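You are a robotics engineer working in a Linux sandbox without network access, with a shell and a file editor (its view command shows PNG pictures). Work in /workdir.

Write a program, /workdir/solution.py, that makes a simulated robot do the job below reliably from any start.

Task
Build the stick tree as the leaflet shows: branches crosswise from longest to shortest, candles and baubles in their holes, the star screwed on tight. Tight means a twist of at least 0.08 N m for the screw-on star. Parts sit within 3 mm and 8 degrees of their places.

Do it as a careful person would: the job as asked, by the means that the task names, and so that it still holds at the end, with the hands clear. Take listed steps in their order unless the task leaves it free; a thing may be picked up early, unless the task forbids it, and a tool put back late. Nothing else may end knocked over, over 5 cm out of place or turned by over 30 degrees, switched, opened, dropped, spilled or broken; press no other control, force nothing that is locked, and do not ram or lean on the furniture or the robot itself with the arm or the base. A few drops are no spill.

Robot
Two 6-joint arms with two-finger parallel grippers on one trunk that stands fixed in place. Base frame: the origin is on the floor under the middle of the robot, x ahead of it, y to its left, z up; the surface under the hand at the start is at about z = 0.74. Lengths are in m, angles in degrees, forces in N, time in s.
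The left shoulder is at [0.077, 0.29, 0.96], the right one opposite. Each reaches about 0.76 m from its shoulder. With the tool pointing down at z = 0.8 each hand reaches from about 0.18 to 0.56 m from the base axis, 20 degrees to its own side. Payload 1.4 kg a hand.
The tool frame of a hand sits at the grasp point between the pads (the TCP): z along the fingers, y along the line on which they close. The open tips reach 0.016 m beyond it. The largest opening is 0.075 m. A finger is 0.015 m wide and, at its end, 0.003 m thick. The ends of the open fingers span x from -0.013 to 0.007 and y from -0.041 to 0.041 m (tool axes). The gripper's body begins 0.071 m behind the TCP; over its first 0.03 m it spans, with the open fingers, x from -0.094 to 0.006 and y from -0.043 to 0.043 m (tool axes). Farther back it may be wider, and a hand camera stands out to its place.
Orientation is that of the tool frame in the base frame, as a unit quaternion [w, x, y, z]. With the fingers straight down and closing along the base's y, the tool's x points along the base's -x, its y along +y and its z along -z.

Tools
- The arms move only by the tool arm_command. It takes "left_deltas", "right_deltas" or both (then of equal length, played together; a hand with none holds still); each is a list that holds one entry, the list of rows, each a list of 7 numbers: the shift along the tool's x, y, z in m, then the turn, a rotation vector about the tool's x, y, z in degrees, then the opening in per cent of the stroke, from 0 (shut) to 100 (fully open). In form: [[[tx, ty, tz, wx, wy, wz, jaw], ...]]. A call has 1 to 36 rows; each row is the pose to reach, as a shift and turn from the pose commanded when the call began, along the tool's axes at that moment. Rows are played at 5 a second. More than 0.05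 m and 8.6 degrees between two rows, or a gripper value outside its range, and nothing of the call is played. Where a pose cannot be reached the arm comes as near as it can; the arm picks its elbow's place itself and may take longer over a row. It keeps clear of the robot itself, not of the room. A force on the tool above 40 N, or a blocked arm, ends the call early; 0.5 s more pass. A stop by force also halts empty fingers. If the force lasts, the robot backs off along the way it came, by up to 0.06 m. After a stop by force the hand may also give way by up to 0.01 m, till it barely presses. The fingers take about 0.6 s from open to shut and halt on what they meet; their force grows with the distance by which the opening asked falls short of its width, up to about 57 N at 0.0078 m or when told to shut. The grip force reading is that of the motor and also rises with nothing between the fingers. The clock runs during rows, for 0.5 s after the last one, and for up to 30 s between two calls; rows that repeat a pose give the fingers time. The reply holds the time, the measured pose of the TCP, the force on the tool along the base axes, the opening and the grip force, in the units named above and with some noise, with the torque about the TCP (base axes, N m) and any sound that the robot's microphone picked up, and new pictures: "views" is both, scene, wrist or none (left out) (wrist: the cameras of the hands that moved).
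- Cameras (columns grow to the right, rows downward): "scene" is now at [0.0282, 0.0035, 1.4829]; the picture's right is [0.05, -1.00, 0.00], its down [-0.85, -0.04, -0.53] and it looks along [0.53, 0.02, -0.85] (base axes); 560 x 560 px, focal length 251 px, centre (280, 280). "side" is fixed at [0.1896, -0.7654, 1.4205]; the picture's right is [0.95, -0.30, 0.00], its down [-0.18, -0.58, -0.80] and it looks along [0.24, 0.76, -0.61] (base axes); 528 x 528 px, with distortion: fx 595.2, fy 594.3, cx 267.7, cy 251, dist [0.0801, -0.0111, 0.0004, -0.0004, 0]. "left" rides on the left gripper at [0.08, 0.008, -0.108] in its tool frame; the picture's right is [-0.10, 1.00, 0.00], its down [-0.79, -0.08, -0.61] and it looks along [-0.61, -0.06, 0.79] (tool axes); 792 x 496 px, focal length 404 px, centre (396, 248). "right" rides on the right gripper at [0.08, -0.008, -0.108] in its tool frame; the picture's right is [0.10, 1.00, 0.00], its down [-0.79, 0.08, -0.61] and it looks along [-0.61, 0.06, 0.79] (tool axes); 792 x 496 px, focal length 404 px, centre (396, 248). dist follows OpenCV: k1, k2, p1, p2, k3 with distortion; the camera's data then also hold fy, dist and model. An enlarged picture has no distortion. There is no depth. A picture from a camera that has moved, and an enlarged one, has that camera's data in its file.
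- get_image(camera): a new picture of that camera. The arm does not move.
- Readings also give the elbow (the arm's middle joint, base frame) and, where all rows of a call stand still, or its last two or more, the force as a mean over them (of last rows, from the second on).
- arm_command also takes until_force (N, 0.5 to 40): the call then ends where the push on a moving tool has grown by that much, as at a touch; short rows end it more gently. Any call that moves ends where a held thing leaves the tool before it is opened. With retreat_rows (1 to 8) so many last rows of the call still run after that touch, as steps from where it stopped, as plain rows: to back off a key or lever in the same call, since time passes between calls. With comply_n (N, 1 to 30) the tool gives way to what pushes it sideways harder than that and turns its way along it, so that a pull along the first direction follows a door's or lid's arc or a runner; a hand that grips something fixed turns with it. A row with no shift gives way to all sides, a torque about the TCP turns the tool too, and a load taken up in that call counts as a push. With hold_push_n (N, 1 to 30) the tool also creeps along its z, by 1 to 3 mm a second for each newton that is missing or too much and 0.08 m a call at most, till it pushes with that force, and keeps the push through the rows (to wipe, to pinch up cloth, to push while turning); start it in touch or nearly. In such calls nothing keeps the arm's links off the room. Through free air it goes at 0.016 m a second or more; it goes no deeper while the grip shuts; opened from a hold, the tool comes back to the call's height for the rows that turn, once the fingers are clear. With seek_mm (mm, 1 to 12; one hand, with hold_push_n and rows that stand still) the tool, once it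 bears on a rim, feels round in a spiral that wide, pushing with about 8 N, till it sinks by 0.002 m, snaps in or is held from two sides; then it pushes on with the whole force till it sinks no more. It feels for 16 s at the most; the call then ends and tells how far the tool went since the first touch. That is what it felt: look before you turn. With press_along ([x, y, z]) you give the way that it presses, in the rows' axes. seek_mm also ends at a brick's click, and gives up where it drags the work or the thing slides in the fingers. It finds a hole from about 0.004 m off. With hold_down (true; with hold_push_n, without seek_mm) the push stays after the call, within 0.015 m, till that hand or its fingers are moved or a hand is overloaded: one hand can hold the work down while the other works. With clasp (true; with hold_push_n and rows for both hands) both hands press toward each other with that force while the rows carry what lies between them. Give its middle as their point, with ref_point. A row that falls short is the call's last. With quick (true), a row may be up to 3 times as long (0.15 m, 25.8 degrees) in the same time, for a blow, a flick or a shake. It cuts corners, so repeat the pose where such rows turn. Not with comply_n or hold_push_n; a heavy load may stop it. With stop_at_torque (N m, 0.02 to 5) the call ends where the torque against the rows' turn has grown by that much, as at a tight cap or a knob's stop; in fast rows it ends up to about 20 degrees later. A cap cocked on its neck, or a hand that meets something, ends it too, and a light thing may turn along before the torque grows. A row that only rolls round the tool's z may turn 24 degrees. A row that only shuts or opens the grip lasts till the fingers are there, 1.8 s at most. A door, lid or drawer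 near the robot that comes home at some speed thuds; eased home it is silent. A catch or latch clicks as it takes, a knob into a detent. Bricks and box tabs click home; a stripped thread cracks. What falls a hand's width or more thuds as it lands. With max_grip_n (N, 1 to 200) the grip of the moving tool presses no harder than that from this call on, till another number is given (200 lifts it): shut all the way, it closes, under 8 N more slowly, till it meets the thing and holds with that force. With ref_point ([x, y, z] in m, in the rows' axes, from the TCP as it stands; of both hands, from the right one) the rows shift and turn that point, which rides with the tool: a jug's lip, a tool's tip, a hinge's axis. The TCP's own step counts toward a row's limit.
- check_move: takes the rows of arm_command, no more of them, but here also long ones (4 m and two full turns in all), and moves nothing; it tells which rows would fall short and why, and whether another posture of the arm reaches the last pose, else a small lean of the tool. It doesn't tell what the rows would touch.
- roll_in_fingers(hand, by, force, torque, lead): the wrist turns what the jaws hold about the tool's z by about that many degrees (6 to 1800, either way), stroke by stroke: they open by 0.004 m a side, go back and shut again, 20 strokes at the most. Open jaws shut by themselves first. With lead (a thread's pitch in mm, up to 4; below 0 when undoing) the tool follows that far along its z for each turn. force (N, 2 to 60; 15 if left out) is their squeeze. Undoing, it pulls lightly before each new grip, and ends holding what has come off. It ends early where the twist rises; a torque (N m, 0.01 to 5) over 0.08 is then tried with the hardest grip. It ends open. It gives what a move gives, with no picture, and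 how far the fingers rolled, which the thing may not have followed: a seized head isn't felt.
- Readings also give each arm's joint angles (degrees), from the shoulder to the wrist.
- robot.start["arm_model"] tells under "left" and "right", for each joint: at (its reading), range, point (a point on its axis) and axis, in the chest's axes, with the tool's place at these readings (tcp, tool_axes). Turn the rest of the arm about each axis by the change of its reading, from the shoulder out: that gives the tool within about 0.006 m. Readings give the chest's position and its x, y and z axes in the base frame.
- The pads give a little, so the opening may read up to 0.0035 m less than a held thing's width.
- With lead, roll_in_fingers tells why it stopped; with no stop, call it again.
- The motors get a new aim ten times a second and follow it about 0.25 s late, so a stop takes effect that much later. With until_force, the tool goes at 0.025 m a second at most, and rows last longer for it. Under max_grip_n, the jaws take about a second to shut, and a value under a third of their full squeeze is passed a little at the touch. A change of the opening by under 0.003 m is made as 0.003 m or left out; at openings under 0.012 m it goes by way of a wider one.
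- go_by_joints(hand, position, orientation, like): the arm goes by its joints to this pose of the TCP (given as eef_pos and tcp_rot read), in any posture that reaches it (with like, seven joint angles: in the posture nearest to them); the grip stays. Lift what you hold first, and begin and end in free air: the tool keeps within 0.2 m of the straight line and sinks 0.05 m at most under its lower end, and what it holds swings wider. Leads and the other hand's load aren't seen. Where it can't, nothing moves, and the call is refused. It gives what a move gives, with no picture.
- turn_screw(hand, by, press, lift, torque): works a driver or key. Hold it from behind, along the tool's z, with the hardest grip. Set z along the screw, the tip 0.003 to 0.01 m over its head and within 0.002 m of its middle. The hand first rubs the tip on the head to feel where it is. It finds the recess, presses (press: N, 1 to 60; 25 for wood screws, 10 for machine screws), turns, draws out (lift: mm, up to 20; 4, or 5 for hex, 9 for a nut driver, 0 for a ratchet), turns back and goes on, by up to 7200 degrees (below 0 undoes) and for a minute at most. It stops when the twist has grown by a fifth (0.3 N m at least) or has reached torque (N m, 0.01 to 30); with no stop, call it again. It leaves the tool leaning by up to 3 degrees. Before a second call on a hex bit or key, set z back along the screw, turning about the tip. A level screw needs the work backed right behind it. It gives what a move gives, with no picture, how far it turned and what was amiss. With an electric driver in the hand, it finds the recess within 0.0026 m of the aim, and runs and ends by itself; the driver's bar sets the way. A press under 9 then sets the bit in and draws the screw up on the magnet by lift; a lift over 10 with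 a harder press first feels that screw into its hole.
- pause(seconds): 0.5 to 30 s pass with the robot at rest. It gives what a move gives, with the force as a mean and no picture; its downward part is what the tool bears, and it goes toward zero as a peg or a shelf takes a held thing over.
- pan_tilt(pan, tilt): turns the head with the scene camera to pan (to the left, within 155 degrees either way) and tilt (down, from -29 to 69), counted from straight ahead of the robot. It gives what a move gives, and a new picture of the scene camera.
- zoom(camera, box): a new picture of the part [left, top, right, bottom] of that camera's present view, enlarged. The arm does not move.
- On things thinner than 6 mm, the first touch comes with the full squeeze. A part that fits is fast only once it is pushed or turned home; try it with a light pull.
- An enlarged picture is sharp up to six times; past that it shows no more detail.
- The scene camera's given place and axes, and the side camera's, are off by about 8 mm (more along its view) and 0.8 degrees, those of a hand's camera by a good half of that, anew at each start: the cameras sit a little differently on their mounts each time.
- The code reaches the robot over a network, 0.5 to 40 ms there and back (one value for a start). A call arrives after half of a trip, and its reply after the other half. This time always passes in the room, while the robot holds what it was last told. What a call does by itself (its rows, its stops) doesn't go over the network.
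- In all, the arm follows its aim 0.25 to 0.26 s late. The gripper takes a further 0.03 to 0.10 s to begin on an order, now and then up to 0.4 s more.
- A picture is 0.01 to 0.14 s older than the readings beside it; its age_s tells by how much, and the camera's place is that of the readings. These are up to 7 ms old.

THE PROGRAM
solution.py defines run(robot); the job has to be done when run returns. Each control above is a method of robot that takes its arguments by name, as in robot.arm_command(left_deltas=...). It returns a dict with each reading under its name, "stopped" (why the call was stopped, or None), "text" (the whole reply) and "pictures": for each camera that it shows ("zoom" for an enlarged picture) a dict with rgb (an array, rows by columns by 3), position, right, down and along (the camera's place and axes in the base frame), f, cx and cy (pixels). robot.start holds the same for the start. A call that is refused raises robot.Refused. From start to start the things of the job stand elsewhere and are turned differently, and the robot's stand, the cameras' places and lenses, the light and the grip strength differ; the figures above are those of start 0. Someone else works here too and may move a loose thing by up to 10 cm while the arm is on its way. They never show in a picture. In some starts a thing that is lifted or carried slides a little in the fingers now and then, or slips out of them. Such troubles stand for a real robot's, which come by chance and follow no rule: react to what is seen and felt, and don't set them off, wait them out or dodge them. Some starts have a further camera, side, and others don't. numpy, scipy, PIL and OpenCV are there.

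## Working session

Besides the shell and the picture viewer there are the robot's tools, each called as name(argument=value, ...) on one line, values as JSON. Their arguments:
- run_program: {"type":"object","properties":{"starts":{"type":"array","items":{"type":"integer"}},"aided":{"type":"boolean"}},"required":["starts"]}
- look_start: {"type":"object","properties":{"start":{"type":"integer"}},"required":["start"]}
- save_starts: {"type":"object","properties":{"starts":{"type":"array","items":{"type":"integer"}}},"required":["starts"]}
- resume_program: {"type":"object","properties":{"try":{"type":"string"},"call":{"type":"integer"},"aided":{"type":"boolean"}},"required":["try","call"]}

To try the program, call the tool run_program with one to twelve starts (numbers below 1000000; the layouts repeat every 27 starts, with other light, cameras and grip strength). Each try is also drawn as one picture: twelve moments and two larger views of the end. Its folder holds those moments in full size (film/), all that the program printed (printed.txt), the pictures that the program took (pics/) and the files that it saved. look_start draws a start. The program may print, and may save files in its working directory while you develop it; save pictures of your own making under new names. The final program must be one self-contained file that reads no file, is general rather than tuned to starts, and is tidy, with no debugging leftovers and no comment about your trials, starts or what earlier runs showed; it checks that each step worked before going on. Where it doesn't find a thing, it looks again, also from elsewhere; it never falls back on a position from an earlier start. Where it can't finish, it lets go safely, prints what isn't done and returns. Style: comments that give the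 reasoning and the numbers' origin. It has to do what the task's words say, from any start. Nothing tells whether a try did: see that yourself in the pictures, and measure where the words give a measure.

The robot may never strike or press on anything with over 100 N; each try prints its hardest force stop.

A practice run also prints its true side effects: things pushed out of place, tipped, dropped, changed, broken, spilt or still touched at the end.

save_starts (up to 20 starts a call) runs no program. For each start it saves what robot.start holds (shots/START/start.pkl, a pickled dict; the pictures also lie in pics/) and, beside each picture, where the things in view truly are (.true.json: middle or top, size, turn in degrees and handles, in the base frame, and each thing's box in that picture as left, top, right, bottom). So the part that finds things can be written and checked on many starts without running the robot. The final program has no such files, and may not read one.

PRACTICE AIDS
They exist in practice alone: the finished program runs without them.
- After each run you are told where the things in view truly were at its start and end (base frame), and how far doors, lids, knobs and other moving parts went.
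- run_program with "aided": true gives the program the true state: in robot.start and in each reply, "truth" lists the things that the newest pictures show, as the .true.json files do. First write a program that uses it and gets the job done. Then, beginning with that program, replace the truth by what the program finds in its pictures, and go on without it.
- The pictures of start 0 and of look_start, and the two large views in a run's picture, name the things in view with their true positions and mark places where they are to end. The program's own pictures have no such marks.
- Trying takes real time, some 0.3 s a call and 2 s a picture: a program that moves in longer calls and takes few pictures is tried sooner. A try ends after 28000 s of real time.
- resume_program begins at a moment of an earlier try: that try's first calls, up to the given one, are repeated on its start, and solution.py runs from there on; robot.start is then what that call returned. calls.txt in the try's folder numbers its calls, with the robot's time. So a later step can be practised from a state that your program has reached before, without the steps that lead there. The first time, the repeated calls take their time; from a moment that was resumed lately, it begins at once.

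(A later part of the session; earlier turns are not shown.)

```bash
cd /workdir; cat src/job.py
```

```text
# ---------------------------------------------------------------- the job

SWING = 90  # the hand turns the star this far at a time; its tips and its faces take turns between the pads


class Seat:
    """A part's place in the tree: `local` in the frame of the part that carries it, reached from `depth` above."""

    def __init__(self, name, local, depth, on=None):
        self.name, self.local, self.depth, self.on, self.thing = name, local, depth, on, None

    def upright(self, foot):
        """Its pose in a tree with no play in its holes."""
        return (self.on.upright(foot) if self.on else foot.T) @ self.local

    def pose(self, foot):
        """Its pose on the part that carries it. Pictures hardly tell how the rod leans once the branches hide it."""
        return self.on.thing.T @ self.local if self.on and self.on.on and self.on.thing else self.upright(foot)


def leaflet():
    """The seats in the leaflet's order. Of the ornaments those at the back come first, while there is most room."""
    rod = Seat("rod", pose(None, (0, 0, SOCKET_TOP - SOCKET_DEPTH)), SOCKET_DEPTH)
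    branches = []
    for level in range(len(BRANCH_LENGTHS)):
        under = SOCKET_DEPTH + level * BRANCH_HEIGHT
        branches.append(Seat(f"branch {level + 1}", pose(rot_z(0 if level % 2 else 90), (0, 0, under + BRANCH_HEIGHT / 2)),
                             ROD_LENGTH - under, rod))
    ornaments = [Seat(ORNAMENT_ON[level], pose(None, (end * (BRANCH_LENGTHS[level] / 2 - HOLE_FROM_END), 0,
                                                      BRANCH_HEIGHT / 2 - STEM_LENGTH)), STEM_LENGTH, branches[level])
                 for level in (1, 0, 5, 4) for end in (1, -1)]
    # The star's thread has six whole turns, so it ends facing as it is put on: in line with the longest branch.
    star = Seat("star", pose(rot_z(90), (0, 0, BRANCH_HEIGHT / 2 + STAR_SEAT)), branches[-1].depth - BRANCH_HEIGHT - STAR_SEAT, branches[-1])
    return [rod, *branches, *ornaments, star]


def facing(T, like):
    """The turn of T by a multiple of 90 degrees about its z that comes nearest to the pose `like`."""
    return pose(rot_z(90 * round(heading(T[:3, :3].T @ like[:3, 0]) / 90)))


def eased(start, end):
    """Angles from start to end, 6 degrees apart on the average, that set off and stop gently."""
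    n = 1 + int(abs(end - start) / 6) + 2 * (abs(end - start) > 15)
    return start + (end - start) * (1 - np.cos(np.linspace(0, np.pi, n + 1)[1:])) / 2


class Job(Handler):

    def __init__(self, robot):
        super().__init__(robot)
        self.seats, self.tight = leaflet(), False
        self.safe = {}  # the poses at which parts were found to stay within reach

    def empty_seats(self, name=None):
        return [seat for seat in self.seats if seat.thing is None and name in (None, seat.name)]

    def touched(self):
        """What pictures tell of the half hidden parts is kept within the play of their holes. The socket keeps
        the rod square, and ornaments go with their branches."""
        super().touched()
        for seat in self.seats[:-1]:
            if seat.thing and seat.name in ORNAMENTS:
                seat.thing.T = seat.pose(self.bench.foot)
            elif seat.thing:
                T = seat.upright(self.bench.foot)
                aside = 0.001 + 0.02 * max(0, T[2, 3] - BOARD_TOP - SOCKET_TOP)
                most = np.array([aside, aside, 0.0005, *np.radians((1.5, 1.5, 10 if seat.on else 0))])
                seat.thing.T = displaced(T, np.clip(difference(seat.thing.T, T), -most, most))

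    def spot_of(self, seat, solids):
        T = seat.pose(self.bench.foot)
        if seat.name in ORNAMENTS:
            return hole_spot(seat.name, T, solids)
        if seat.name == "star":
            return Spot(seat.name, [shifted(T, (seat.depth - SLEEVE_SLIDE - 0.001) * UP)], 0.016, solids, True, SWING)
        return Spot(seat.name, [T], seat.depth + 0.012, solids, True)

    # ---- getting hold of the next part

    def outlook(self, thing):
        """The loose parts that will be gone when a part's turn comes, and the parts of the tree that will have come."""
        empty = self.empty_seats()
        before = empty[:[seat.name for seat in empty].index(thing.name)]
        names = [seat.name for seat in before] + [thing.name]
        return ([t for t in self.bench.loose if t.name in names],
                [part(seat.name, seat.upright(self.bench.foot)) for seat in before])

    def make_room(self):
        """Move the parts away that the growing tree would put out of reach, while they can still be taken,
        and branches that it would roof over."""
        arms = self.arms.values()
        for thing in list(self.bench.loose):
            if thing in self.safe and gap(thing.T, self.safe[thing])[0] < 0.006 or thing not in self.bench.loose:
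                continue
            gone, come = self.outlook(thing)
            later = best_move(arms, self.where_it_lies(thing, gone, come))
            roofed = thing.name.startswith("branch") and Solids([self.bench.crown()]).gap(moved_beads(thing.T, thing.shape.beads)) < 0.005
            if come and (roofed or later is None or later[0] > 4.5 and best_move(arms, self.where_it_lies(thing), limit=later[0] - 2)):
                goals = [self.spot_of(seat, self.solids(gone, come)) for seat in self.empty_seats(thing.name)[-2:]]
                plan = self.plan_shift(thing, goals, gone, come)
                DEV.say('endangered', thing.name, thing.p.round(3), bool(plan))
                if plan:
                    self.shift(*plan)
                elif len(self.bench.built) < 5:  # the parts that leave the table first may open a way
                    continue
            self.safe[thing] = thing.T

    def plan_move(self, things, seats):
        """The thing that is easiest to bring to the first seat that any of them can be brought to: that thing,
        a Reach at it and the seat; or None."""
        spots = [self.where_it_lies(thing) for thing in things]
        for seat in seats if things else ():
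            goal = self.spot_of(seat, self.solids([t for t in things if t in self.bench.loose]))
            moves = [(move, t) for t, spot in zip(things, spots) if (move := best_move(self.arms.values(), goal, spot))]
            if moves:
                (_, _, take), thing = min(moves, key=lambda m: m[0][0])
                DEV.say('fetch', seat.name, self.seats.index(seat), take.arm.hand, 'cost %.1f' % min(m[0][0] for m in moves), 'play', take.play, 'hold', (take.hold.T[:3, 3] * 1000).round(), take.hold.T[:3, 2].round(2))
                return thing, take, seat

    def fetch(self, seats):
        """Pick up a part in a hold that serves at one of the seats, and return the arm and that seat.

        Ornaments that lie go first, as few seats suit them. The hole at the back may call for a level hand,
        which can take an ornament only out of another hole of the tree. Else the part is laid down afresh."""
        name = seats[0].name
        for _ in range(6):
            loose = [t for t in self.bench.loose if t.name == name]
            lying = [t for t in loose if lies(t)]
            lenders = {seat.thing: seat for seat in self.seats[self.seats.index(seats[0]):] if seat.name == name and seat.thing}
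            goals = [self.spot_of(seat, self.solids(loose)) for seat in seats]
            move = self.plan_move(lying, seats)
            shift = None if move else first(self.plan_shift(t, goals) for t in lying)
            if not shift:
                move = move or self.plan_move(loose, seats[:1]) or self.plan_move(list(lenders), seats[:1]) or self.plan_move(loose, seats[1:])
            if move:
                thing, take, seat = move
                if thing in lenders:
                    self.vacate(lenders[thing])
                    self.bench.loose.append(thing)
                self.pick(thing, take)
                return take.arm, seat
            racks = [hole_spot(name, T, self.solids(lying)) for _, T in self.bench.rack_holes() if lying]
            self.shift(*(shift or first(self.plan_shift(t, goals) for t in loose if t not in lying)
                         or first(self.plan_shift(t, racks, anyhow=True) for t in loose) or self.plan_clearing(loose)))
        raise Trouble(f"the {name} stays out of reach")

    def plan_clearing(self, things):
        """A part that is in the way of taking one of the things, and how to shift it."""
        for thing, other in itertools.product(things, self.bench.loose):
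            near = other is not thing and Solids([other]).gap(moved_beads(thing.T, thing.shape.beads)) < 0.1
            if near and best_move(self.arms.values(), self.where_it_lies(thing, [other])):
                if shift := self.plan_shift(other, [], anyhow=True):
                    return shift
        raise Trouble(f"there is no way to take the {things[0].name}")

    # ---- setting it into the tree

    def thread_on(self, arm, seat):
        """Lower the rod into its socket, or a branch over the rod. Returns the Reach and the eyes."""
        foot, rod = self.bench.foot, self.seats[0]
        mouth = seat.upright(foot)[:3, 3] + (seat.depth - (BRANCH_HEIGHT / 2 if seat.on else 0)) * UP
        reach, eyes = self.carry(arm, self.spot_of(seat, self.solids()), mouth + np.outer((-0.02 if seat.on else 0.002, 0.01, 0.035), UP))
        turn = facing(seat.upright(foot), reach.T)
        entered = seat.depth - (ROD_LENGTH - ROD_SHAFT)

        def over(height):
            """A branch meets the rod where that leans to, and draws it upright on the way down."""
            lean = apply(rod.thing.T, ROD_NECK * UP) - apply(rod.upright(foot), ROD_NECK * UP) if seat.on else 0
            share = np.clip(1 - (entered - height) / min(entered, 0.036), 0, 1)
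            return shifted(seat.upright(foot), share * lean * np.array([1, 1, 0]) + height * UP) @ turn

        steps = [seat.depth - 0.007, seat.depth - 0.019]
        steps += list(np.linspace(steps[-1], -0.002, 2 + int(steps[-1] / 0.045))[1:])
        for _ in range(4):
            self.line_up(reach, lambda: over(seat.depth + 0.006), (0.0012, 0.0012, 0.003, 1.7), eyes, rod.thing or foot)
            for height in steps:
                goal = over(height) @ inv(arm.grip)
                self.line(arm, goal, 0.005 if height > entered - 0.01 else 0.008, free=False)
                DEV.say('lowered to %.3f' % height, (difference(arm.tool(), goal) * 1000).round(1))
                if arm.tool()[2, 3] - goal[2, 3] > 0.0045 - min(height, 0):
                    break
            else:
                return reach, eyes
            DEV.say('JAM')
            self.line(arm, over(seat.depth + 0.012) @ inv(arm.grip), 0.008, free=False)
            self.touched()
        raise Trouble(f"the {seat.name} jams")

    def fill(self, arm, seat):
        """Bring what a hand holds into a seat, and see that it sits there."""
        thing = arm.held
        if seat.name in ORNAMENTS or seat.name == "star":
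            reach, eyes = self.stick_in(arm, self.spot_of(seat, self.solids()), seat.on.thing, seat.local, seat.depth)
        else:
            reach, eyes = self.thread_on(arm, seat)
        T = seat.pose(self.bench.foot)
        if seat.name == "star":  # a quarter turn starts the thread before the fingers leave it
            tool = arm.tool()
            self.glide(arm, [arm.solve(turned(tool, np.radians(a) * UP, T[:3, 3])) for a in eased(0, -SWING)], free=False)
            T = arm.tool() @ arm.grip
        self.take_in(seat, thing, T)
        self.let_go(reach)
        self.look(*eyes)
        DEV.say('left', seat.name, '%.2f %d' % (thing.score, thing.seen), (difference(thing.T, seat.pose(self.bench.foot)) * 1000).round(1), 'foot', (difference(self.bench.foot.T, self.bench.frame) * 1000).round(1))
        if not (self.sits(seat) or self.confirm(seat)):
            self.vacate(seat)
            raise Trouble(f"the {seat.name} does not sit in its place")

    def take_in(self, seat, thing, T):
        seat.thing, thing.T = thing, T
        self.bench.built.append(thing)
        self.touched()

    def vacate(self, seat):
        self.bench.built.remove(seat.thing)
        seat.thing = None

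    def sits(self, seat):
        """Whether the last look showed a seat's part in its place. The star may still be high on its thread."""
        off = inv(seat.pose(self.bench.foot)) @ seat.thing.T
        high = seat.depth - 0.002 if seat.name == "star" and not self.tight else 0.002
        aside = 0.0025 + (0 if seat.name in ORNAMENTS else 0.02 * (seat.thing.p[2] - BOARD_TOP))  # the rod leans in its socket
        return seat.thing.seen >= 12 and seat.thing.score > 0.6 and np.linalg.norm(off[:2, 3]) < aside and off[2, 3] < high and off[2, 2] > 0.99

    def confirm(self, seat):
        """Whether a seat's part shows in its place from one of three sides."""
        for arm in self.sides_of(seat.thing):
            self.touched()
            self.look([arm])
            DEV.say('confirm', seat.name, '%.2f %d' % (seat.thing.score, seat.thing.seen), (difference(seat.thing.T, seat.pose(self.bench.foot)) * 1000).round(1))
            if self.sits(seat):
                return True
        return False

    def screw_down(self):
        """Turn the star in strokes till it is tight.

        The last turns go in small steps, and end when the torque has grown by 0.18 N m over that of the free
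        strokes. That is twice what is asked; much more would twist the branches out of true. The hand bears down
        with 6 N, so that the loose foot holds up to about 0.28 N m. If the foot is seen to turn, that ends them too."""
        seat, foot = self.seats[-1], self.bench.foot
        star = seat.thing

        def tool(azimuth, lower=0.0):
            """The pads lie at the level pair of tips, and go round the foot's axis, so that they don't drag the tree."""
            R = tool_axes(azimuth, 60)
            return pose(R, (*foot.p[:2], star.p[2] + STAR_TIPS - lower) - R @ (-0.004, 0, 0.006))

        def sweep(arm):
            return [tool(heading(foot.p - arm.shoulder) + a) for a in range(-45, 56, 20)]

        def turn(start, end, push):
            reply = self.glide(arm, [arm.solve(tool(a, 0.001)) for a in eased(start, end)], False, push)
            star.T = pose(rot_z(end - start) @ star.T[:3, :3], star.p)
            torques.append(reply[arm.hand + "_wrist_torque"][2])
            return end

        def foot_heading():
            watcher = self.other(arm)
            view = View(self.hand_picture(watcher), watcher.camera()) if watcher in hands else self.head_view(corners)
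            star_pose = star.T
            if self.bench.find_tree(view.fixed(), self.covers(), 0) < 0.5:
                raise Trouble("the foot is not to be seen")
            star.T = star_pose
            return heading(foot.T[:, 0])

        corners = apply(foot.T, [(0.06 * x, 0.06 * y, 0.022) for x in (-1, 1) for y in (-1, 1)])
        arm = max(self.arms.values(), key=lambda arm: min(arm.room(arm.solve(T)) for T in sweep(arm)) + 5 * (gap(arm.tool(), star.T)[0] < 0.12))
        end, now = heading(foot.p - arm.shoulder) - 45, None
        self.park(self.other(arm))
        heights, torques = [], [0.0]
        while not self.tight:
            start = end + 55 + wrap(heading(star.T[:, 0]) - end - 55, SWING)
            if now is None:
                self.travel(arm, arm.solve(stand_off(tool(start))), FULL_OPENING)
                hands, _ = self.watch(arm, sweep(arm), corners)
                self.line(arm, tool(start), 0.008)
            else:
                self.glide(arm, [arm.solve(tool(a)) for a in eased(now, start)])
            self.touched()
            star.doubt = ((0.002,) * 3, (2, 2, 6))
            self.look(hands, None if len(hands) > 1 else foot.p)
            heights.append((inv(seat.pose(foot)) @ star.T)[2, 3])
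            DEV.say('stroke', len(heights), 'height %.2f' % (heights[-1] * 1000), 'score %.2f foot %.2f %d' % (star.score, foot.score, foot.seen), (difference(foot.T, self.bench.frame)[:2] * 1000).round(1), 'yaw %.1f' % heading(foot.T[:, 0]), 'top', ((seat.on.thing.p - foot.p)[:2] * 1000).round(1), 'tq', torques[-1:])
            # With a pitch of 1 mm, eight strokes bring it 2 mm down.
            if min(star.score, foot.score) < 0.5 or len(heights) > 8 and heights[-9] - heights[-1] < 0.0005:
                raise Trouble("the star does not follow its thread")
            if heights[-1] > 0.0006:  # a stroke is 0.25 mm, a height good to 0.15
                self.set_jaw(arm, 0, 0, 0, max_grip_n=8)
                now = turn(start, end, 0.5)
            else:
                self.set_jaw(arm, 0, 0, 0, max_grip_n=20)
                now, before = start, foot_heading()
                while now > end and not self.tight:
                    now = turn(now, max(end, now - (2 if max(torques[-2:]) > np.median(torques) + 0.06 else 8)), 6)
                    self.tight = wrap(before - foot_heading()) > 1.5 or torques[-1] > np.median(torques) + 0.18
                    DEV.say('   step', '%.0f' % (now - end), 'tq', torques[-1], 'yaw %.1f' % heading(foot.T[:, 0]), 'op', arm.opening)
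                self.glide(arm, [arm.q], False)
            self.set_jaw(arm, *3 * [FULL_OPENING], max_grip_n=200)
        self.line(arm, stand_off(arm.tool()), 0.008)

    def twists(self):
        """Measure with the head by how many degrees each branch stands turned on the foot."""
        for arm in self.arms.values():
            self.park(arm)
        foot, seats = self.bench.foot, self.seats[1:1 + len(BRANCH_LENGTHS)]
        view = self.head_view(np.vstack([apply(t.T, t.shape.corners[0]) for t in [foot] + [seat.thing for seat in seats]])).fixed()
        for seat in 2 * seats[::-1]:  # each hides parts of the others
            if seat is seats[-1]:
                self.bench.find_tree(view, self.covers(), 0)
            doubt = 0.0003 * self.seats.index(seat), (0.5, 0.5, 2.5)  # the rod leans in its socket
            guesses = [part(seat.name, seat.upright(foot) @ pose(rot_z(twist)), doubt) for twist in np.arange(-10.5, 5, 1.5)]
            seat.thing.T = best_fit([view], guesses, self.bench.things([seat.thing]), 0.003, 2)[0].T
            self.touched()
        return {seat: heading((inv(seat.upright(foot)) @ seat.thing.T)[:, 0]) for seat in seats}

    def plan_push(self, seat, twist, aim):
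        """Two Reaches with the shut fingers at the side of a branch's end: 6 mm short of it at its present twist,
        and touching it at the twist `aim`; or None."""
        foot, ornaments = self.bench.foot, [s for s in self.seats if s.on is seat]
        way, lever = np.sign(aim - twist), seat.thing.shape.length / 2 - HOLE_FROM_END
        start, end = (seat.upright(foot) @ pose(rot_z(a)) for a in (twist - way * np.degrees(0.006 / lever), aim))
        spots = (Spot(seat.name, [start], 0, self.solids()),
                 Spot(seat.name, [end], 0, self.solids([s.thing for s in [seat] + ornaments], [part(s.name, end @ s.local) for s in ornaments])))
        found = []
        for arm, pitch, aside in itertools.product(self.arms.values(), (55, 70), range(-90, 91, 30)):
            corner = -0.008, -0.003 * np.sign(aside), 0.016  # that of the fingertips which leads
            hold = Hold(tool_axes(90 * way + aside, pitch), (lever, -way * BRANCH_WIDTH / 2, 0), corner, 0, 0)
            before, after = (spot.cheapest(arm, hold) for spot in spots)
            if before and after and gap(before.T, after.T)[1] < 90:
                found.append((before.cost + after.cost + abs(aside) / 60, (before, after)))
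        return min(found, key=lambda f: f[0])[1] if found else None

    def push(self, before, after):
        """Push a part of the tree from one Reach to the other."""
        arm, foot = before.arm, self.bench.foot
        start, end = (inv(foot.T) @ reach.T @ reach.hold.T for reach in (before, after))
        DEV.say('push', arm.hand, before.cost, after.cost, (foot.T @ end)[:3, 2:].T.round(3).tolist())
        self.travel(arm, arm.solve(stand_off(foot.T @ start)), 0)
        self.look([arm])
        self.line(arm, foot.T @ start, 0.007)
        miss = self.settle(arm, foot.T @ start, PADS, (0.002,) * 3, 4, way_out(foot.T @ start))
        if np.linalg.norm(miss) < 0.005:
            self.line(arm, foot.T @ end, 0.002, free=False)
            DEV.say('pushed', (miss * 1000).round(1), (difference(arm.tool(), foot.T @ end) * 1000).round(1))
            self.line(arm, foot.T @ start, 0.004, free=False)
        self.line(arm, stand_off(arm.tool()), 0.008)

    def straighten(self, tries):
        """Tightening drags the branches round by the play of the square holes, some 6 degrees. Where ornaments are
        over 1.7 mm out of line, their branch is pushed back, the lowest first, as it takes the upper ones part way along."""
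        twists = self.twists()
        DEV.say('twists', np.round(list(twists.values()), 1))
        for seat in (self.seats[1 + level] for level in ORNAMENT_ON):
            beyond = 0.0
            for _ in range(tries):
                way, stray = -np.sign(twists[seat]), abs(np.radians(twists[seat])) * (seat.thing.shape.length / 2 - HOLE_FROM_END)
                reaches = stray > 0.0017 and self.plan_push(seat, twists[seat], way * beyond)
                if not reaches:
                    break
                self.push(*reaches)
                twists = self.twists()
                beyond = np.clip(beyond - 0.7 * way * twists[seat], -0.7, 2)  # the hand gives way a little
                DEV.say('twists', np.round(list(twists.values()), 1), 'foot %.1f' % heading(self.bench.foot.T[:, 0]), seat.name)

    # ---- the whole

    def account_for(self, name):
        """Look for parts of a name that are not known to be anywhere. One may have dropped into its seat, where
        from afar it seems to lie loose."""
        for seat, thing in itertools.product(self.empty_seats(name), list(self.bench.loose)):
            if thing.name == name and not seat.thing and gap(thing.T, seat.pose(self.bench.foot))[0] < 0.04:
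                self.bench.loose.remove(thing)
                self.try_seat(seat)
        for look_further in (self.survey, *[partial(self.try_seat, seat) for seat in self.empty_seats(name)], partial(self.search, name)):
            if name in self.bench.missing(self.wanted()):
                look_further()

    def try_seat(self, seat):
        DEV.say('try seat', self.seats.index(seat))
        T = self.spot_of(seat, self.solids()).poses[0][0] if seat.name == "star" else seat.pose(self.bench.foot)
        self.take_in(seat, part(seat.name, T), T)
        if not self.confirm(seat):
            self.vacate(seat)

    def inspect(self):
        """See that every part of the finished tree shows in its place. The rod is hidden by then."""
        unseen = self.seats[:0:-1]
        while unseen:
            seat = unseen[0]
            if not self.confirm(seat):
                if seat.name in ORNAMENTS:
                    self.vacate(seat)
                raise Trouble(f"the {seat.name} does not show in its place")
            unseen = [seat for seat in unseen if not self.sits(seat)]

    def go_on_with(self, arm, seats):
        """Try one of the seats again with a part that is still in the fingers, or else lay it aside."""
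        with suppress(Trouble):
            self.measure_held(arm)
        if arm.held:
            seat = first(seat for seat in seats if seat.name == arm.held.name and
                         self.spot_of(seat, self.solids()).cheapest(arm, self.present_hold(arm), MEASURED))
            self.fill(arm, seat) if seat else self.lay_aside(arm)

    def next_step(self, troubles):
        """Do what is due, the more thoroughly the more `troubles` it has had. Returns whether the tree is finished."""
        empty, holder = self.empty_seats(), first(arm for arm in self.arms.values() if arm.held)
        if holder:
            self.go_on_with(holder, self.empty_seats(empty[0].name) if troubles % 3 else [])
        elif empty:
            name = empty[0].name
            self.account_for(name)
            for thing in list(self.bench.loose):
                if undecided(thing) and thing not in self.safe or thing.name == name and troubles > 2:
                    self.examine(thing)
            if not any(t.name == name for t in self.bench.loose) and self.empty_seats(name):
                raise Trouble(f"the {name} is not to be seen")
            self.make_room()
            if self.empty_seats(name):
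                self.fill(*self.fetch(self.empty_seats(name)))
        elif not self.tight:
            self.screw_down()
        else:
            self.straighten(5 if troubles < 2 else 0)
            self.inspect()
            return True
        return False

    def build(self):
        """Go through the steps. After a trouble the hands draw back and the table is looked over again."""
        troubles, upset = Counter(), False
        for _ in range(3 * len(self.seats)):
            stage = len(self.bench.built)
            try:
                if upset:
                    self.draw_back()
                    self.survey()
                if self.next_step(troubles[stage]):
                    return
                DEV.save(self, 'n%d' % len(self.bench.built))
                upset = False
            except (Trouble, self.robot.Refused) as trouble:
                DEV.say('TROUBLE', trouble)
                print(f"Trouble: {trouble}.")
                troubles[stage], upset = troubles[stage] + 1, True
                if troubles[stage] == 9:
                    raise
        raise Trouble("too much went wrong")

    def leave(self):
        """Let go of everything, and take the hands clear."""
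        self.draw_back()
        for _, arm in itertools.product(range(3), self.arms.values()):
            with suppress(Trouble, self.robot.Refused):
                if arm.held:
                    self.lay_aside(arm)
                self.park(arm)
```

```bash
cd /workdir && cat src/handle.py; cat dl.sh; ls runs/038_start120 runs/038_start120/pics | head -30; ls runs/038_start120/pics | wc -l; cat runs/038_start120/printed.txt
```

```text
# ---------------------------------------------------------------- taking parts up and setting them down

LIFT = 0.033  # clears all that lies on the table, and keeps a branch below the tree's lowest
JUST_OVER = 0.024  # this far back from a hold the fingertips are clear of the part


def hole_spot(name, T, solids):
    """A hole in which an ornament ends at pose T. It is let go a little higher, and slides down the rest."""
    return Spot(name, [T @ pose(None, h * UP) for h in (0.003, 0.007)], 0.018, solids, True)


def first(results):
    return next(filter(None, results), None)


def lies(thing):
    return thing.name in ORNAMENTS and thing.T[2, 2] < 0.8


class Handler(Scout):
    """Moves single parts."""

    def solids(self, but=(), more=()):
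        """For each hand, what it has to keep off while the other is parked."""
        things = self.bench.things(but) + self.bench.room + list(more)
        return {hand: Solids(things, self.other(arm).berth(self.other(arm).solve(PARKED[OTHER[hand]])))
                for hand, arm in self.arms.items()}

    def touched(self):
        """The tree may have shifted."""
        self.bench.foot.doubt = SLID
        for thing in self.bench.built:
            thing.doubt = TOUCHED

    def where_it_lies(self, thing, but=(), more=()):
        return Spot(thing.name, [thing.T], LIFT + (0.012 if thing.name == "rod" else 0), self.solids([thing, *but], more))

    def see_close(self, arm, thing):
        """Measure a part that a hand is about to take, unless the tree hides it; someone may have moved it."""
        before = thing.T
        self.look([arm])
        DEV.say('pick', thing.name, 'score %.2f seen %d' % (thing.score, thing.seen), 'moved %.4f %.1f' % gap(thing.T, before), 'up %.2f' % thing.T[2, 2])
        if thing.seen > 9 and not showed(thing):
            self.bench.loose.remove(thing)
            raise Trouble(f"the {thing.name} is not where it was")
        return abs(apply(thing.T, thing.shape.beads[:, :3]) - apply(before, thing.shape.beads[:, :3])).max()

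    def pick(self, thing, reach):
        arm, hold = reach.arm, reach.hold
        self.park(self.other(arm))
        for _ in range(3):
            thing.T = min((thing.T @ turn for turn in twins(thing.name)), key=lambda T: gap(T, reach.T)[1])
            thing.doubt = afresh(thing)
            self.travel(arm, arm.solve(stand_off(thing.T @ hold.T)), reach.opening)
            if self.see_close(arm, thing) < 0.004:
                break
            reach = self.where_it_lies(thing).cheapest(arm, hold, MEASURED)
            if reach is None:
                raise Trouble(f"the {thing.name} lies otherwise than it seemed")
        else:
            raise Trouble(f"the {thing.name} does not keep still")
        aside = max(0.0015, reach.play / 2)
        for attempt in range(3):
            self.line(arm, stand_off(thing.T @ hold.T, JUST_OVER), 0.008, free=not attempt)
            self.see_close(arm, thing)
            tool = thing.T @ hold.T
            far, turn = gap(stand_off(tool, JUST_OVER), arm.tool())
            if far > 0.012 or turn > 12:
                raise Trouble(f"the {thing.name} lies otherwise than it seemed")
            self.settle(arm, stand_off(tool, JUST_OVER), PADS, (aside, aside, 0.003), 3, way_out(tool))
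            self.line(arm, stand_off(tool, 0.005), 0.007)
            miss = self.settle(arm, tool, PADS, (0.0015,) * 3, 6, way_out(tool))
            DEV.say('at grip', (miss * 1000).round(1), 'opening', arm.opening, 'asked', arm.jaw)
            thing.doubt = afresh(thing)
            if np.linalg.norm(miss) < 0.005:
                break
        else:
            raise Trouble(f"the fingers do not get round the {thing.name}")
        self.bench.loose.remove(thing)
        thing.found_from, thing.votes = None, {}
        squirts = thing.name == "bauble" and not hold.steady  # from between the fingertips' ends, under a hard grip
        self.set_jaw(arm, hold.width + 0.002, hold.width - 0.002, 0, 0, max_grip_n=8 if squirts else 200)
        DEV.say('gripped', arm.opening, hold.width)
        if not 0.8 < (arm.opening + 0.001) / hold.width < 1.25:
            self.set_jaw(arm, reach.opening, reach.opening)
            raise Trouble(f"the fingers missed the {thing.name}")
        # The pads draw the part to the middle between them. A branch that was taken by its edges may fall square.
        arm.held, arm.grip = thing, shifted(inv(hold.T), (inv(arm.tool()) @ thing.T @ hold.T)[:3, 3] * (1, 0, 1))
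        if not hold.steady and arm.opening < BRANCH_WIDTH:
            arm.grip = arm.grip @ pose(rot([math.atan(hold.T[2, 1] / hold.T[1, 1]), 0, 0]))
        self.line(arm, shifted(arm.tool(), reach.lift * UP), 0.007)
        if thing.name not in ORNAMENTS:  # one camera would only mislead about so small a thing
            self.look([arm])
        DEV.say('lifted %.2f' % thing.score, thing.seen, 'grip off', (difference(arm.grip, inv(hold.T)) * 1000).round(1))

    def present_hold(self, arm):
        back = inv(arm.grip)
        return Hold(back[:3, :3], back[:3, 3], np.zeros(3), arm.opening + 0.001, 0)  # the pads give a millimetre

    def carry(self, arm, spot, points):
        """Bring what a hand holds over a spot, and have the points there watched. The part may slide on the way, so
        it arrives well above the spot if there is room, and is measured again. Returns the Reach and the eyes."""
        for _ in range(3):
            reach = spot.cheapest(arm, self.present_hold(arm), MEASURED)
            if reach is None:
                break
            above = [arm.solve(shifted(reach.T, (reach.lift + h) * UP) @ reach.hold.T) for h in (0.023, 0.013, 0.006, 0)]
            self.park(self.other(arm))
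            self.travel(arm, next((q for q in above if arm.room(q) > 2 and self.obstacles(arm).gap(arm.beads(q)) > 0.006), above[-1]))
            eyes = self.watch(arm, reach.tools(), points)
            self.look(*eyes)
            far, turn = gap(reach.hold.T, inv(arm.grip))
            DEV.say('carried', arm.held.name, 'score %.2f' % arm.held.score, 'slid %.4f %.1f' % (far, turn), 'cost %.1f' % reach.cost, 'play', reach.play, 'hands', len(eyes[0]))
            if far < 0.004 and turn < 4 and arm.held.score > (0.6 if arm.held.name in ORNAMENTS and spot.seated else 0):
                return reach, eyes
        raise Trouble(f"the {arm.held.name} sits badly in the fingers")

    def let_go(self, reach):
        arm = reach.arm
        thing, arm.held = arm.held, None
        self.set_jaw(arm, reach.hold.width - 0.002, reach.opening, reach.opening)
        self.line(arm, stand_off(arm.tool()), 0.008)
        return thing

    def watch(self, arm, tools, points):
        """Bring the other hand's camera to where it sees the points from another side, clear of an arm that is
        to pass through the poses `tools`. Returns the eyes: the hands that see, and where the head is to look."""
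        watcher, way = self.other(arm), [arm.solve(T) for T in tools] + [arm.q]
        carried = arm.carried(min(FULL_OPENING, arm.opening + 0.016))
        swept = np.vstack([arm.berth(q, carried) for q in way if q is not None])
        across, middle = tools[0][:3, 1], np.mean(points, axis=0)
        q = self.viewpoint(watcher, points, lambda sight: 0.2 * (0.3 + abs(unit(sight) @ across)) / np.linalg.norm(sight),
                           swept, distances=(0.18, 0.22, 0.28, 0.38))
        if q is None:
            return [arm], middle
        self.travel(watcher, q, FULL_OPENING)
        return [arm, watcher], None if arm.held is None or arm.held.name in ORNAMENTS else middle

    def line_up(self, reach, want, within, eyes, carrier):
        """Bring what a hand holds to the pose that the function `want` gives, which goes by the part `carrier`.
        `within` holds the metres along each axis, and the degrees, that it may miss."""
        arm = reach.arm
        for attempt in range(6):
            goal = want() @ inv(arm.grip)
            far, turn = gap(goal, arm.tool())
            if far > 0.005 or turn > 2:
                self.line(arm, goal, 0.006)
            self.settle(arm, goal, arm.grip[:3, 3], np.multiply(within[:3], 0.8), 8 if attempt else 1)
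            if not any(self.look(*eyes) and carrier.score > 0.5 and arm.held.score > 0.4 for _ in range(3)):
                raise Trouble(f"the {arm.held.name} or the {carrier.name} is not where it should be")
            far, turn = gap(reach.hold.T, inv(arm.grip))
            if far > 0.007 or turn > 10:
                raise Trouble(f"the {arm.held.name} has slid in the fingers")
            miss = difference(want(), arm.held.T)
            DEV.say('line up', arm.held.name, 'score %.2f %d on %.2f %d' % (arm.held.score, arm.held.seen, carrier.score, carrier.seen), (miss[:3] * 1000).round(1), np.degrees(miss[3:]).round(1), 'model', ((arm.held.p - (arm.tool() @ arm.grip)[:3, 3]) * 1000).round(1))
            if (np.append(abs(miss[:3]), gap(want(), arm.held.T)[1]) < np.multiply(within, 1 + 0.1 * attempt)).all():
                return

    def stick_in(self, arm, spot, carrier, local, depth=STEM_LENGTH):
        """Set a stem into a hole, or the star's sleeve over its stud, and keep hold of it. `local` is the part's
        pose there in the frame of the part `carrier`. Returns the Reach and the eyes."""
        thing, seat = arm.held, carrier.T @ local
        reach, eyes = self.carry(arm, spot, apply(seat, np.outer((0.014, 0.02, 0.033), UP)))
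        turn, release = pose(rot_z(heading((inv(seat) @ reach.T)[:3, 0]))), (inv(seat) @ reach.T)[2, 3]

        def over(height):
            return shifted(carrier.T @ local @ pose(None, height * UP) @ turn, sight @ (0.0015 * along, 0.0015 * across, 0))

        # After two misses it feels round, first along the watching camera's line of sight, where the pictures tell least.
        sight = rot_z(heading(seat[:3, 3] - eyes[0][-1].camera().p))
        for along, across in (0, 0), (0, 0), (1, 0), (-1, 0), (0, 0.7), (0, -0.7), (2, 0), (-2, 0):
            # The chamfer finds the hole from 1.3 mm off. In one short step from there it has no time to stray.
            self.line_up(reach, lambda: over(depth + 0.0035), (0.0007, 0.0007, 0.0015, 3 if thing.name in ORNAMENTS else 1.8), eyes, carrier)
            for height in (depth - 0.0045, depth - 0.007):
                self.line(arm, over(height) @ inv(arm.grip), free=False)
                self.touched()
                seen = self.look(*eyes) and carrier.score > 0.5
                tip = (inv(over(0)) @ arm.tool() @ arm.grip)[:3, 3]
                DEV.say('tip', (tip * 1000).round(1), 'scores %.2f %.2f' % (thing.score, carrier.score), 'carrier', (carrier.T[2, :2] * 1000).round(), '%.1f' % heading(carrier.T[:, 0]))
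                if seen and tip[2] < depth - 0.0025 and np.linalg.norm(tip[:2]) < 0.0023:
                    self.line(arm, over(release) @ inv(arm.grip), 0.004, free=False)
                    self.touched()
                    return reach, eyes
                if not seen or np.linalg.norm(tip[:2]) > 0.0013:
                    break
            self.line(arm, shifted(arm.tool(), (depth + 0.005 - tip[2]) * UP), 0.006, free=False)
            self.touched()
        raise Trouble(f"the {thing.name} does not find its hole")

    def free_poses(self, thing):
        """Poses in which a part could rest clear of the others, each with the rack in whose hole it would stand,
        or None on the board or the table."""
        bench = self.bench
        near = Solids(bench.loose + bench.room[1:])
        for rack, T in bench.rack_holes() if thing.name in ORNAMENTS else ():
            if near.gap(moved_beads(T, thing.shape.beads)) > 0.012:
                yield T, rack
        near = Solids([t for t in bench.things([thing]) if t.name != "board"] + [bench.crown()])
        for attempt in range(6000):
            R, height = (np.eye(3), 0.0) if thing.name == "bauble" and attempt % 2 else resting(thing.name)
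            p = np.array([self.rng.uniform(0.22, 0.58), self.rng.uniform(-0.38, 0.38), 0])
            T = pose(rot_z(self.rng.uniform(0, 360)) @ R)
            T[:3, 3] = p + (bench.floor(p) + height) * UP - T[:3, :3] @ thing.shape.bounds[0] * (1, 1, 0)
            beads = moved_beads(T, thing.shape.beads)
            x, y, _ = apply(inv(bench.frame), beads[:, :3]).T
            if -0.15 < x.min() and x.max() < 0.13 and abs(y).max() < 0.4 and near.gap(beads) > (0.025 if attempt < 1500 else 0.012):
                yield T, None

    def resting_spot(self, thing, T, rack, heights=None):
        solids, heights = self.solids([thing]), heights or (0, 0.003, 0.007)[:2 + (thing.name != "bauble")]
        if rack:
            return hole_spot(thing.name, T, solids)
        return Spot(thing.name, [shifted(T, h * UP) for h in heights], LIFT, solids)

    def put_down(self, arm, T, rack, spot=None):
        """Leave what a hand holds at one of its free poses."""
        thing, spot = arm.held, spot or self.resting_spot(arm.held, T, rack)
        if rack:
            reach, _ = self.stick_in(arm, spot, rack, inv(rack.T) @ T)
        else:
            reach, _ = self.carry(arm, spot, T[:3, 3] + np.outer((0.03, 0.05, 0.07), UP))
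            self.line(arm, shifted(reach.T, 0.006 * UP) @ inv(arm.grip), 0.008)
            self.line(arm, shifted(reach.T, -0.002 * UP) @ inv(arm.grip), 0.003, free=False)
        self.let_go(reach)
        thing.T = pose(reach.T[:3, :3], T[:3, 3])
        thing.doubt = SEATED if rack else afresh(thing)
        thing.found_from = arm.camera().p if thing.name == "bauble" and not rack else None
        self.bench.loose.append(thing)
        self.look([arm])
        DEV.say('put down', thing.name, 'score %.2f' % thing.score, 'off %.4f %.1f' % gap(thing.T, reach.T), 'rack' if rack else '')

    def plan_shift(self, thing, goals, but=(), more=(), anyhow=False):
        """The part, a Reach at it, and a free pose for it from where one hold will bring it to one of the spots `goals`,
        once the things `but` are gone and `more` have come. With `anyhow` the pose need not be such a one."""
        arms, here, found = self.arms.values(), self.where_it_lies(thing), []
        if best_move(arms, here) is None:
            return None
        goals = [(goal, best[0] + (11 if lies(thing) and thing.name == "candle" else 5)) for goal in goals if (best := best_move(arms, goal))]
        for T, rack in itertools.islice(self.free_poses(thing), 150):
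            now = best_move(arms, here, self.resting_spot(thing, T, rack))
            there = now and self.where_it_lies(part(thing.name, T), [thing, *but], more)
            later = now and first(best_move(arms, goal, there, limit=limit) for goal, limit in goals)
            if later or now and anyhow:
                # An ornament is safest in a hole, and much easier to set into the tree if it stands than if it lies.
                extra = 10 * (rack is None) + 10 * (T[2, 2] < 0.8)
                found.append((now[0] + (later[0] if later else 100) + extra, now[1], T, rack))
                if sum(cost < 100 for cost, *_ in found) == 4:
                    break
        return (thing, *min(found, key=lambda f: f[0])[1:]) if found else None

    def shift(self, thing, take, T, rack):
        DEV.say('shift', thing.name, take.arm.hand, thing.p.round(3), T[:3, 3].round(3), 'rack' if rack else '')
        self.pick(thing, take)
        self.put_down(take.arm, T, rack)

    def get_clear(self, arm):
        """Get a hand clear of what it may touch: straight up with a part, and else back along the fingers."""
        solids = self.obstacles(arm)
        if arm.held:
            beads = moved_beads(arm.tool() @ arm.grip, arm.held.shape.beads)
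            height = next((h for h in np.arange(0, 0.2, 0.005) if solids.gap(beads + (0, 0, h, 0)) > 0.005), 0)
            if height:
                self.line(arm, shifted(arm.tool(), (height + 0.005) * UP), 0.006, free=False)
        elif gap(arm.tool(), PARKED[arm.hand])[0] > 0.04:
            if arm.jaw < arm.opening - 0.002:
                self.set_jaw(arm, *3 * [arm.opening + 0.008], max_grip_n=200)
            q = arm.solve(stand_off(arm.tool()))
            if arm.room(q) > 0 and solids.gap(arm.beads(q)) > min(0.015, solids.gap(arm.beads())):
                self.line(arm, arm.tool(q), 0.008, free=False)

    def draw_back(self):
        for arm in self.arms.values():
            with suppress(Trouble, self.robot.Refused):  # the search for a free way may still get it out
                self.get_clear(arm)

    def measure_held(self, arm):
        """A hand's own camera hardly sees how a part has pivoted, so it shows the part to the other hand."""
        self.park(self.other(arm))
        self.travel(arm, arm.solve(pose(tool_axes(0, 40), (0.38, 0.28 * SIDE[arm.hand], 1.02))))
        self.look(*self.watch(arm, [arm.tool()], [apply(arm.tool() @ arm.grip, arm.held.shape.bounds[0])]))

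    def lay_aside(self, arm):
        """Put down what a hand holds. If the fingertips stand out under it, it is let go a little higher."""
        for heights in None, (0.006, 0.01, 0.016):
            for T, rack in itertools.islice(self.free_poses(arm.held), 300):
                spot = self.resting_spot(arm.held, T, rack, heights)
                if spot.cheapest(arm, self.present_hold(arm), 0.6 * MEASURED):
                    return self.put_down(arm, T, rack, spot)
        raise Trouble(f"there is no place for the {arm.held.name}")
awk -F'[][]' -v a=$2 -v b=$3 '$2>=a && $2<=b' runs/$1/dev.txt | grep -v -E "survey|saved${4:+|$4}" | cut -c1-${5:-130}
runs/038_start120:
calls.txt
film
film.png
pics
printed.txt
solution.py

runs/038_start120/pics:
000_left.json
000_left.png
000_right.json
000_right.png
000_scene.json
000_scene.png
000_side.json
000_side.png
003_left.json
003_left.png
007_right.json
007_right.png
008_scene.json
008_scene.png
009_zoom.json
009_zoom.png
010_zoom.json
010_zoom.png
011_zoom.json
011_zoom.png
014_left.json
610
Trouble: the bauble is not where it was.
Trouble: the bauble is not where it was.
Trouble: the bauble lies otherwise than it seemed.
Trouble: the bauble is not where it was.
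Trouble: the bauble lies otherwise than it seemed.
Trouble: the bauble is not where it was.
Trouble: the bauble is not where it was.
Trouble: the bauble lies otherwise than it seemed.
Trouble: the bauble is not where it was.
Trouble: the bauble lies otherwise than it seemed.
Stopped, because the bauble lies otherwise than it seemed. Not done: bauble in its place, bauble in its place, star in its place, star screwed tight, last check.
```

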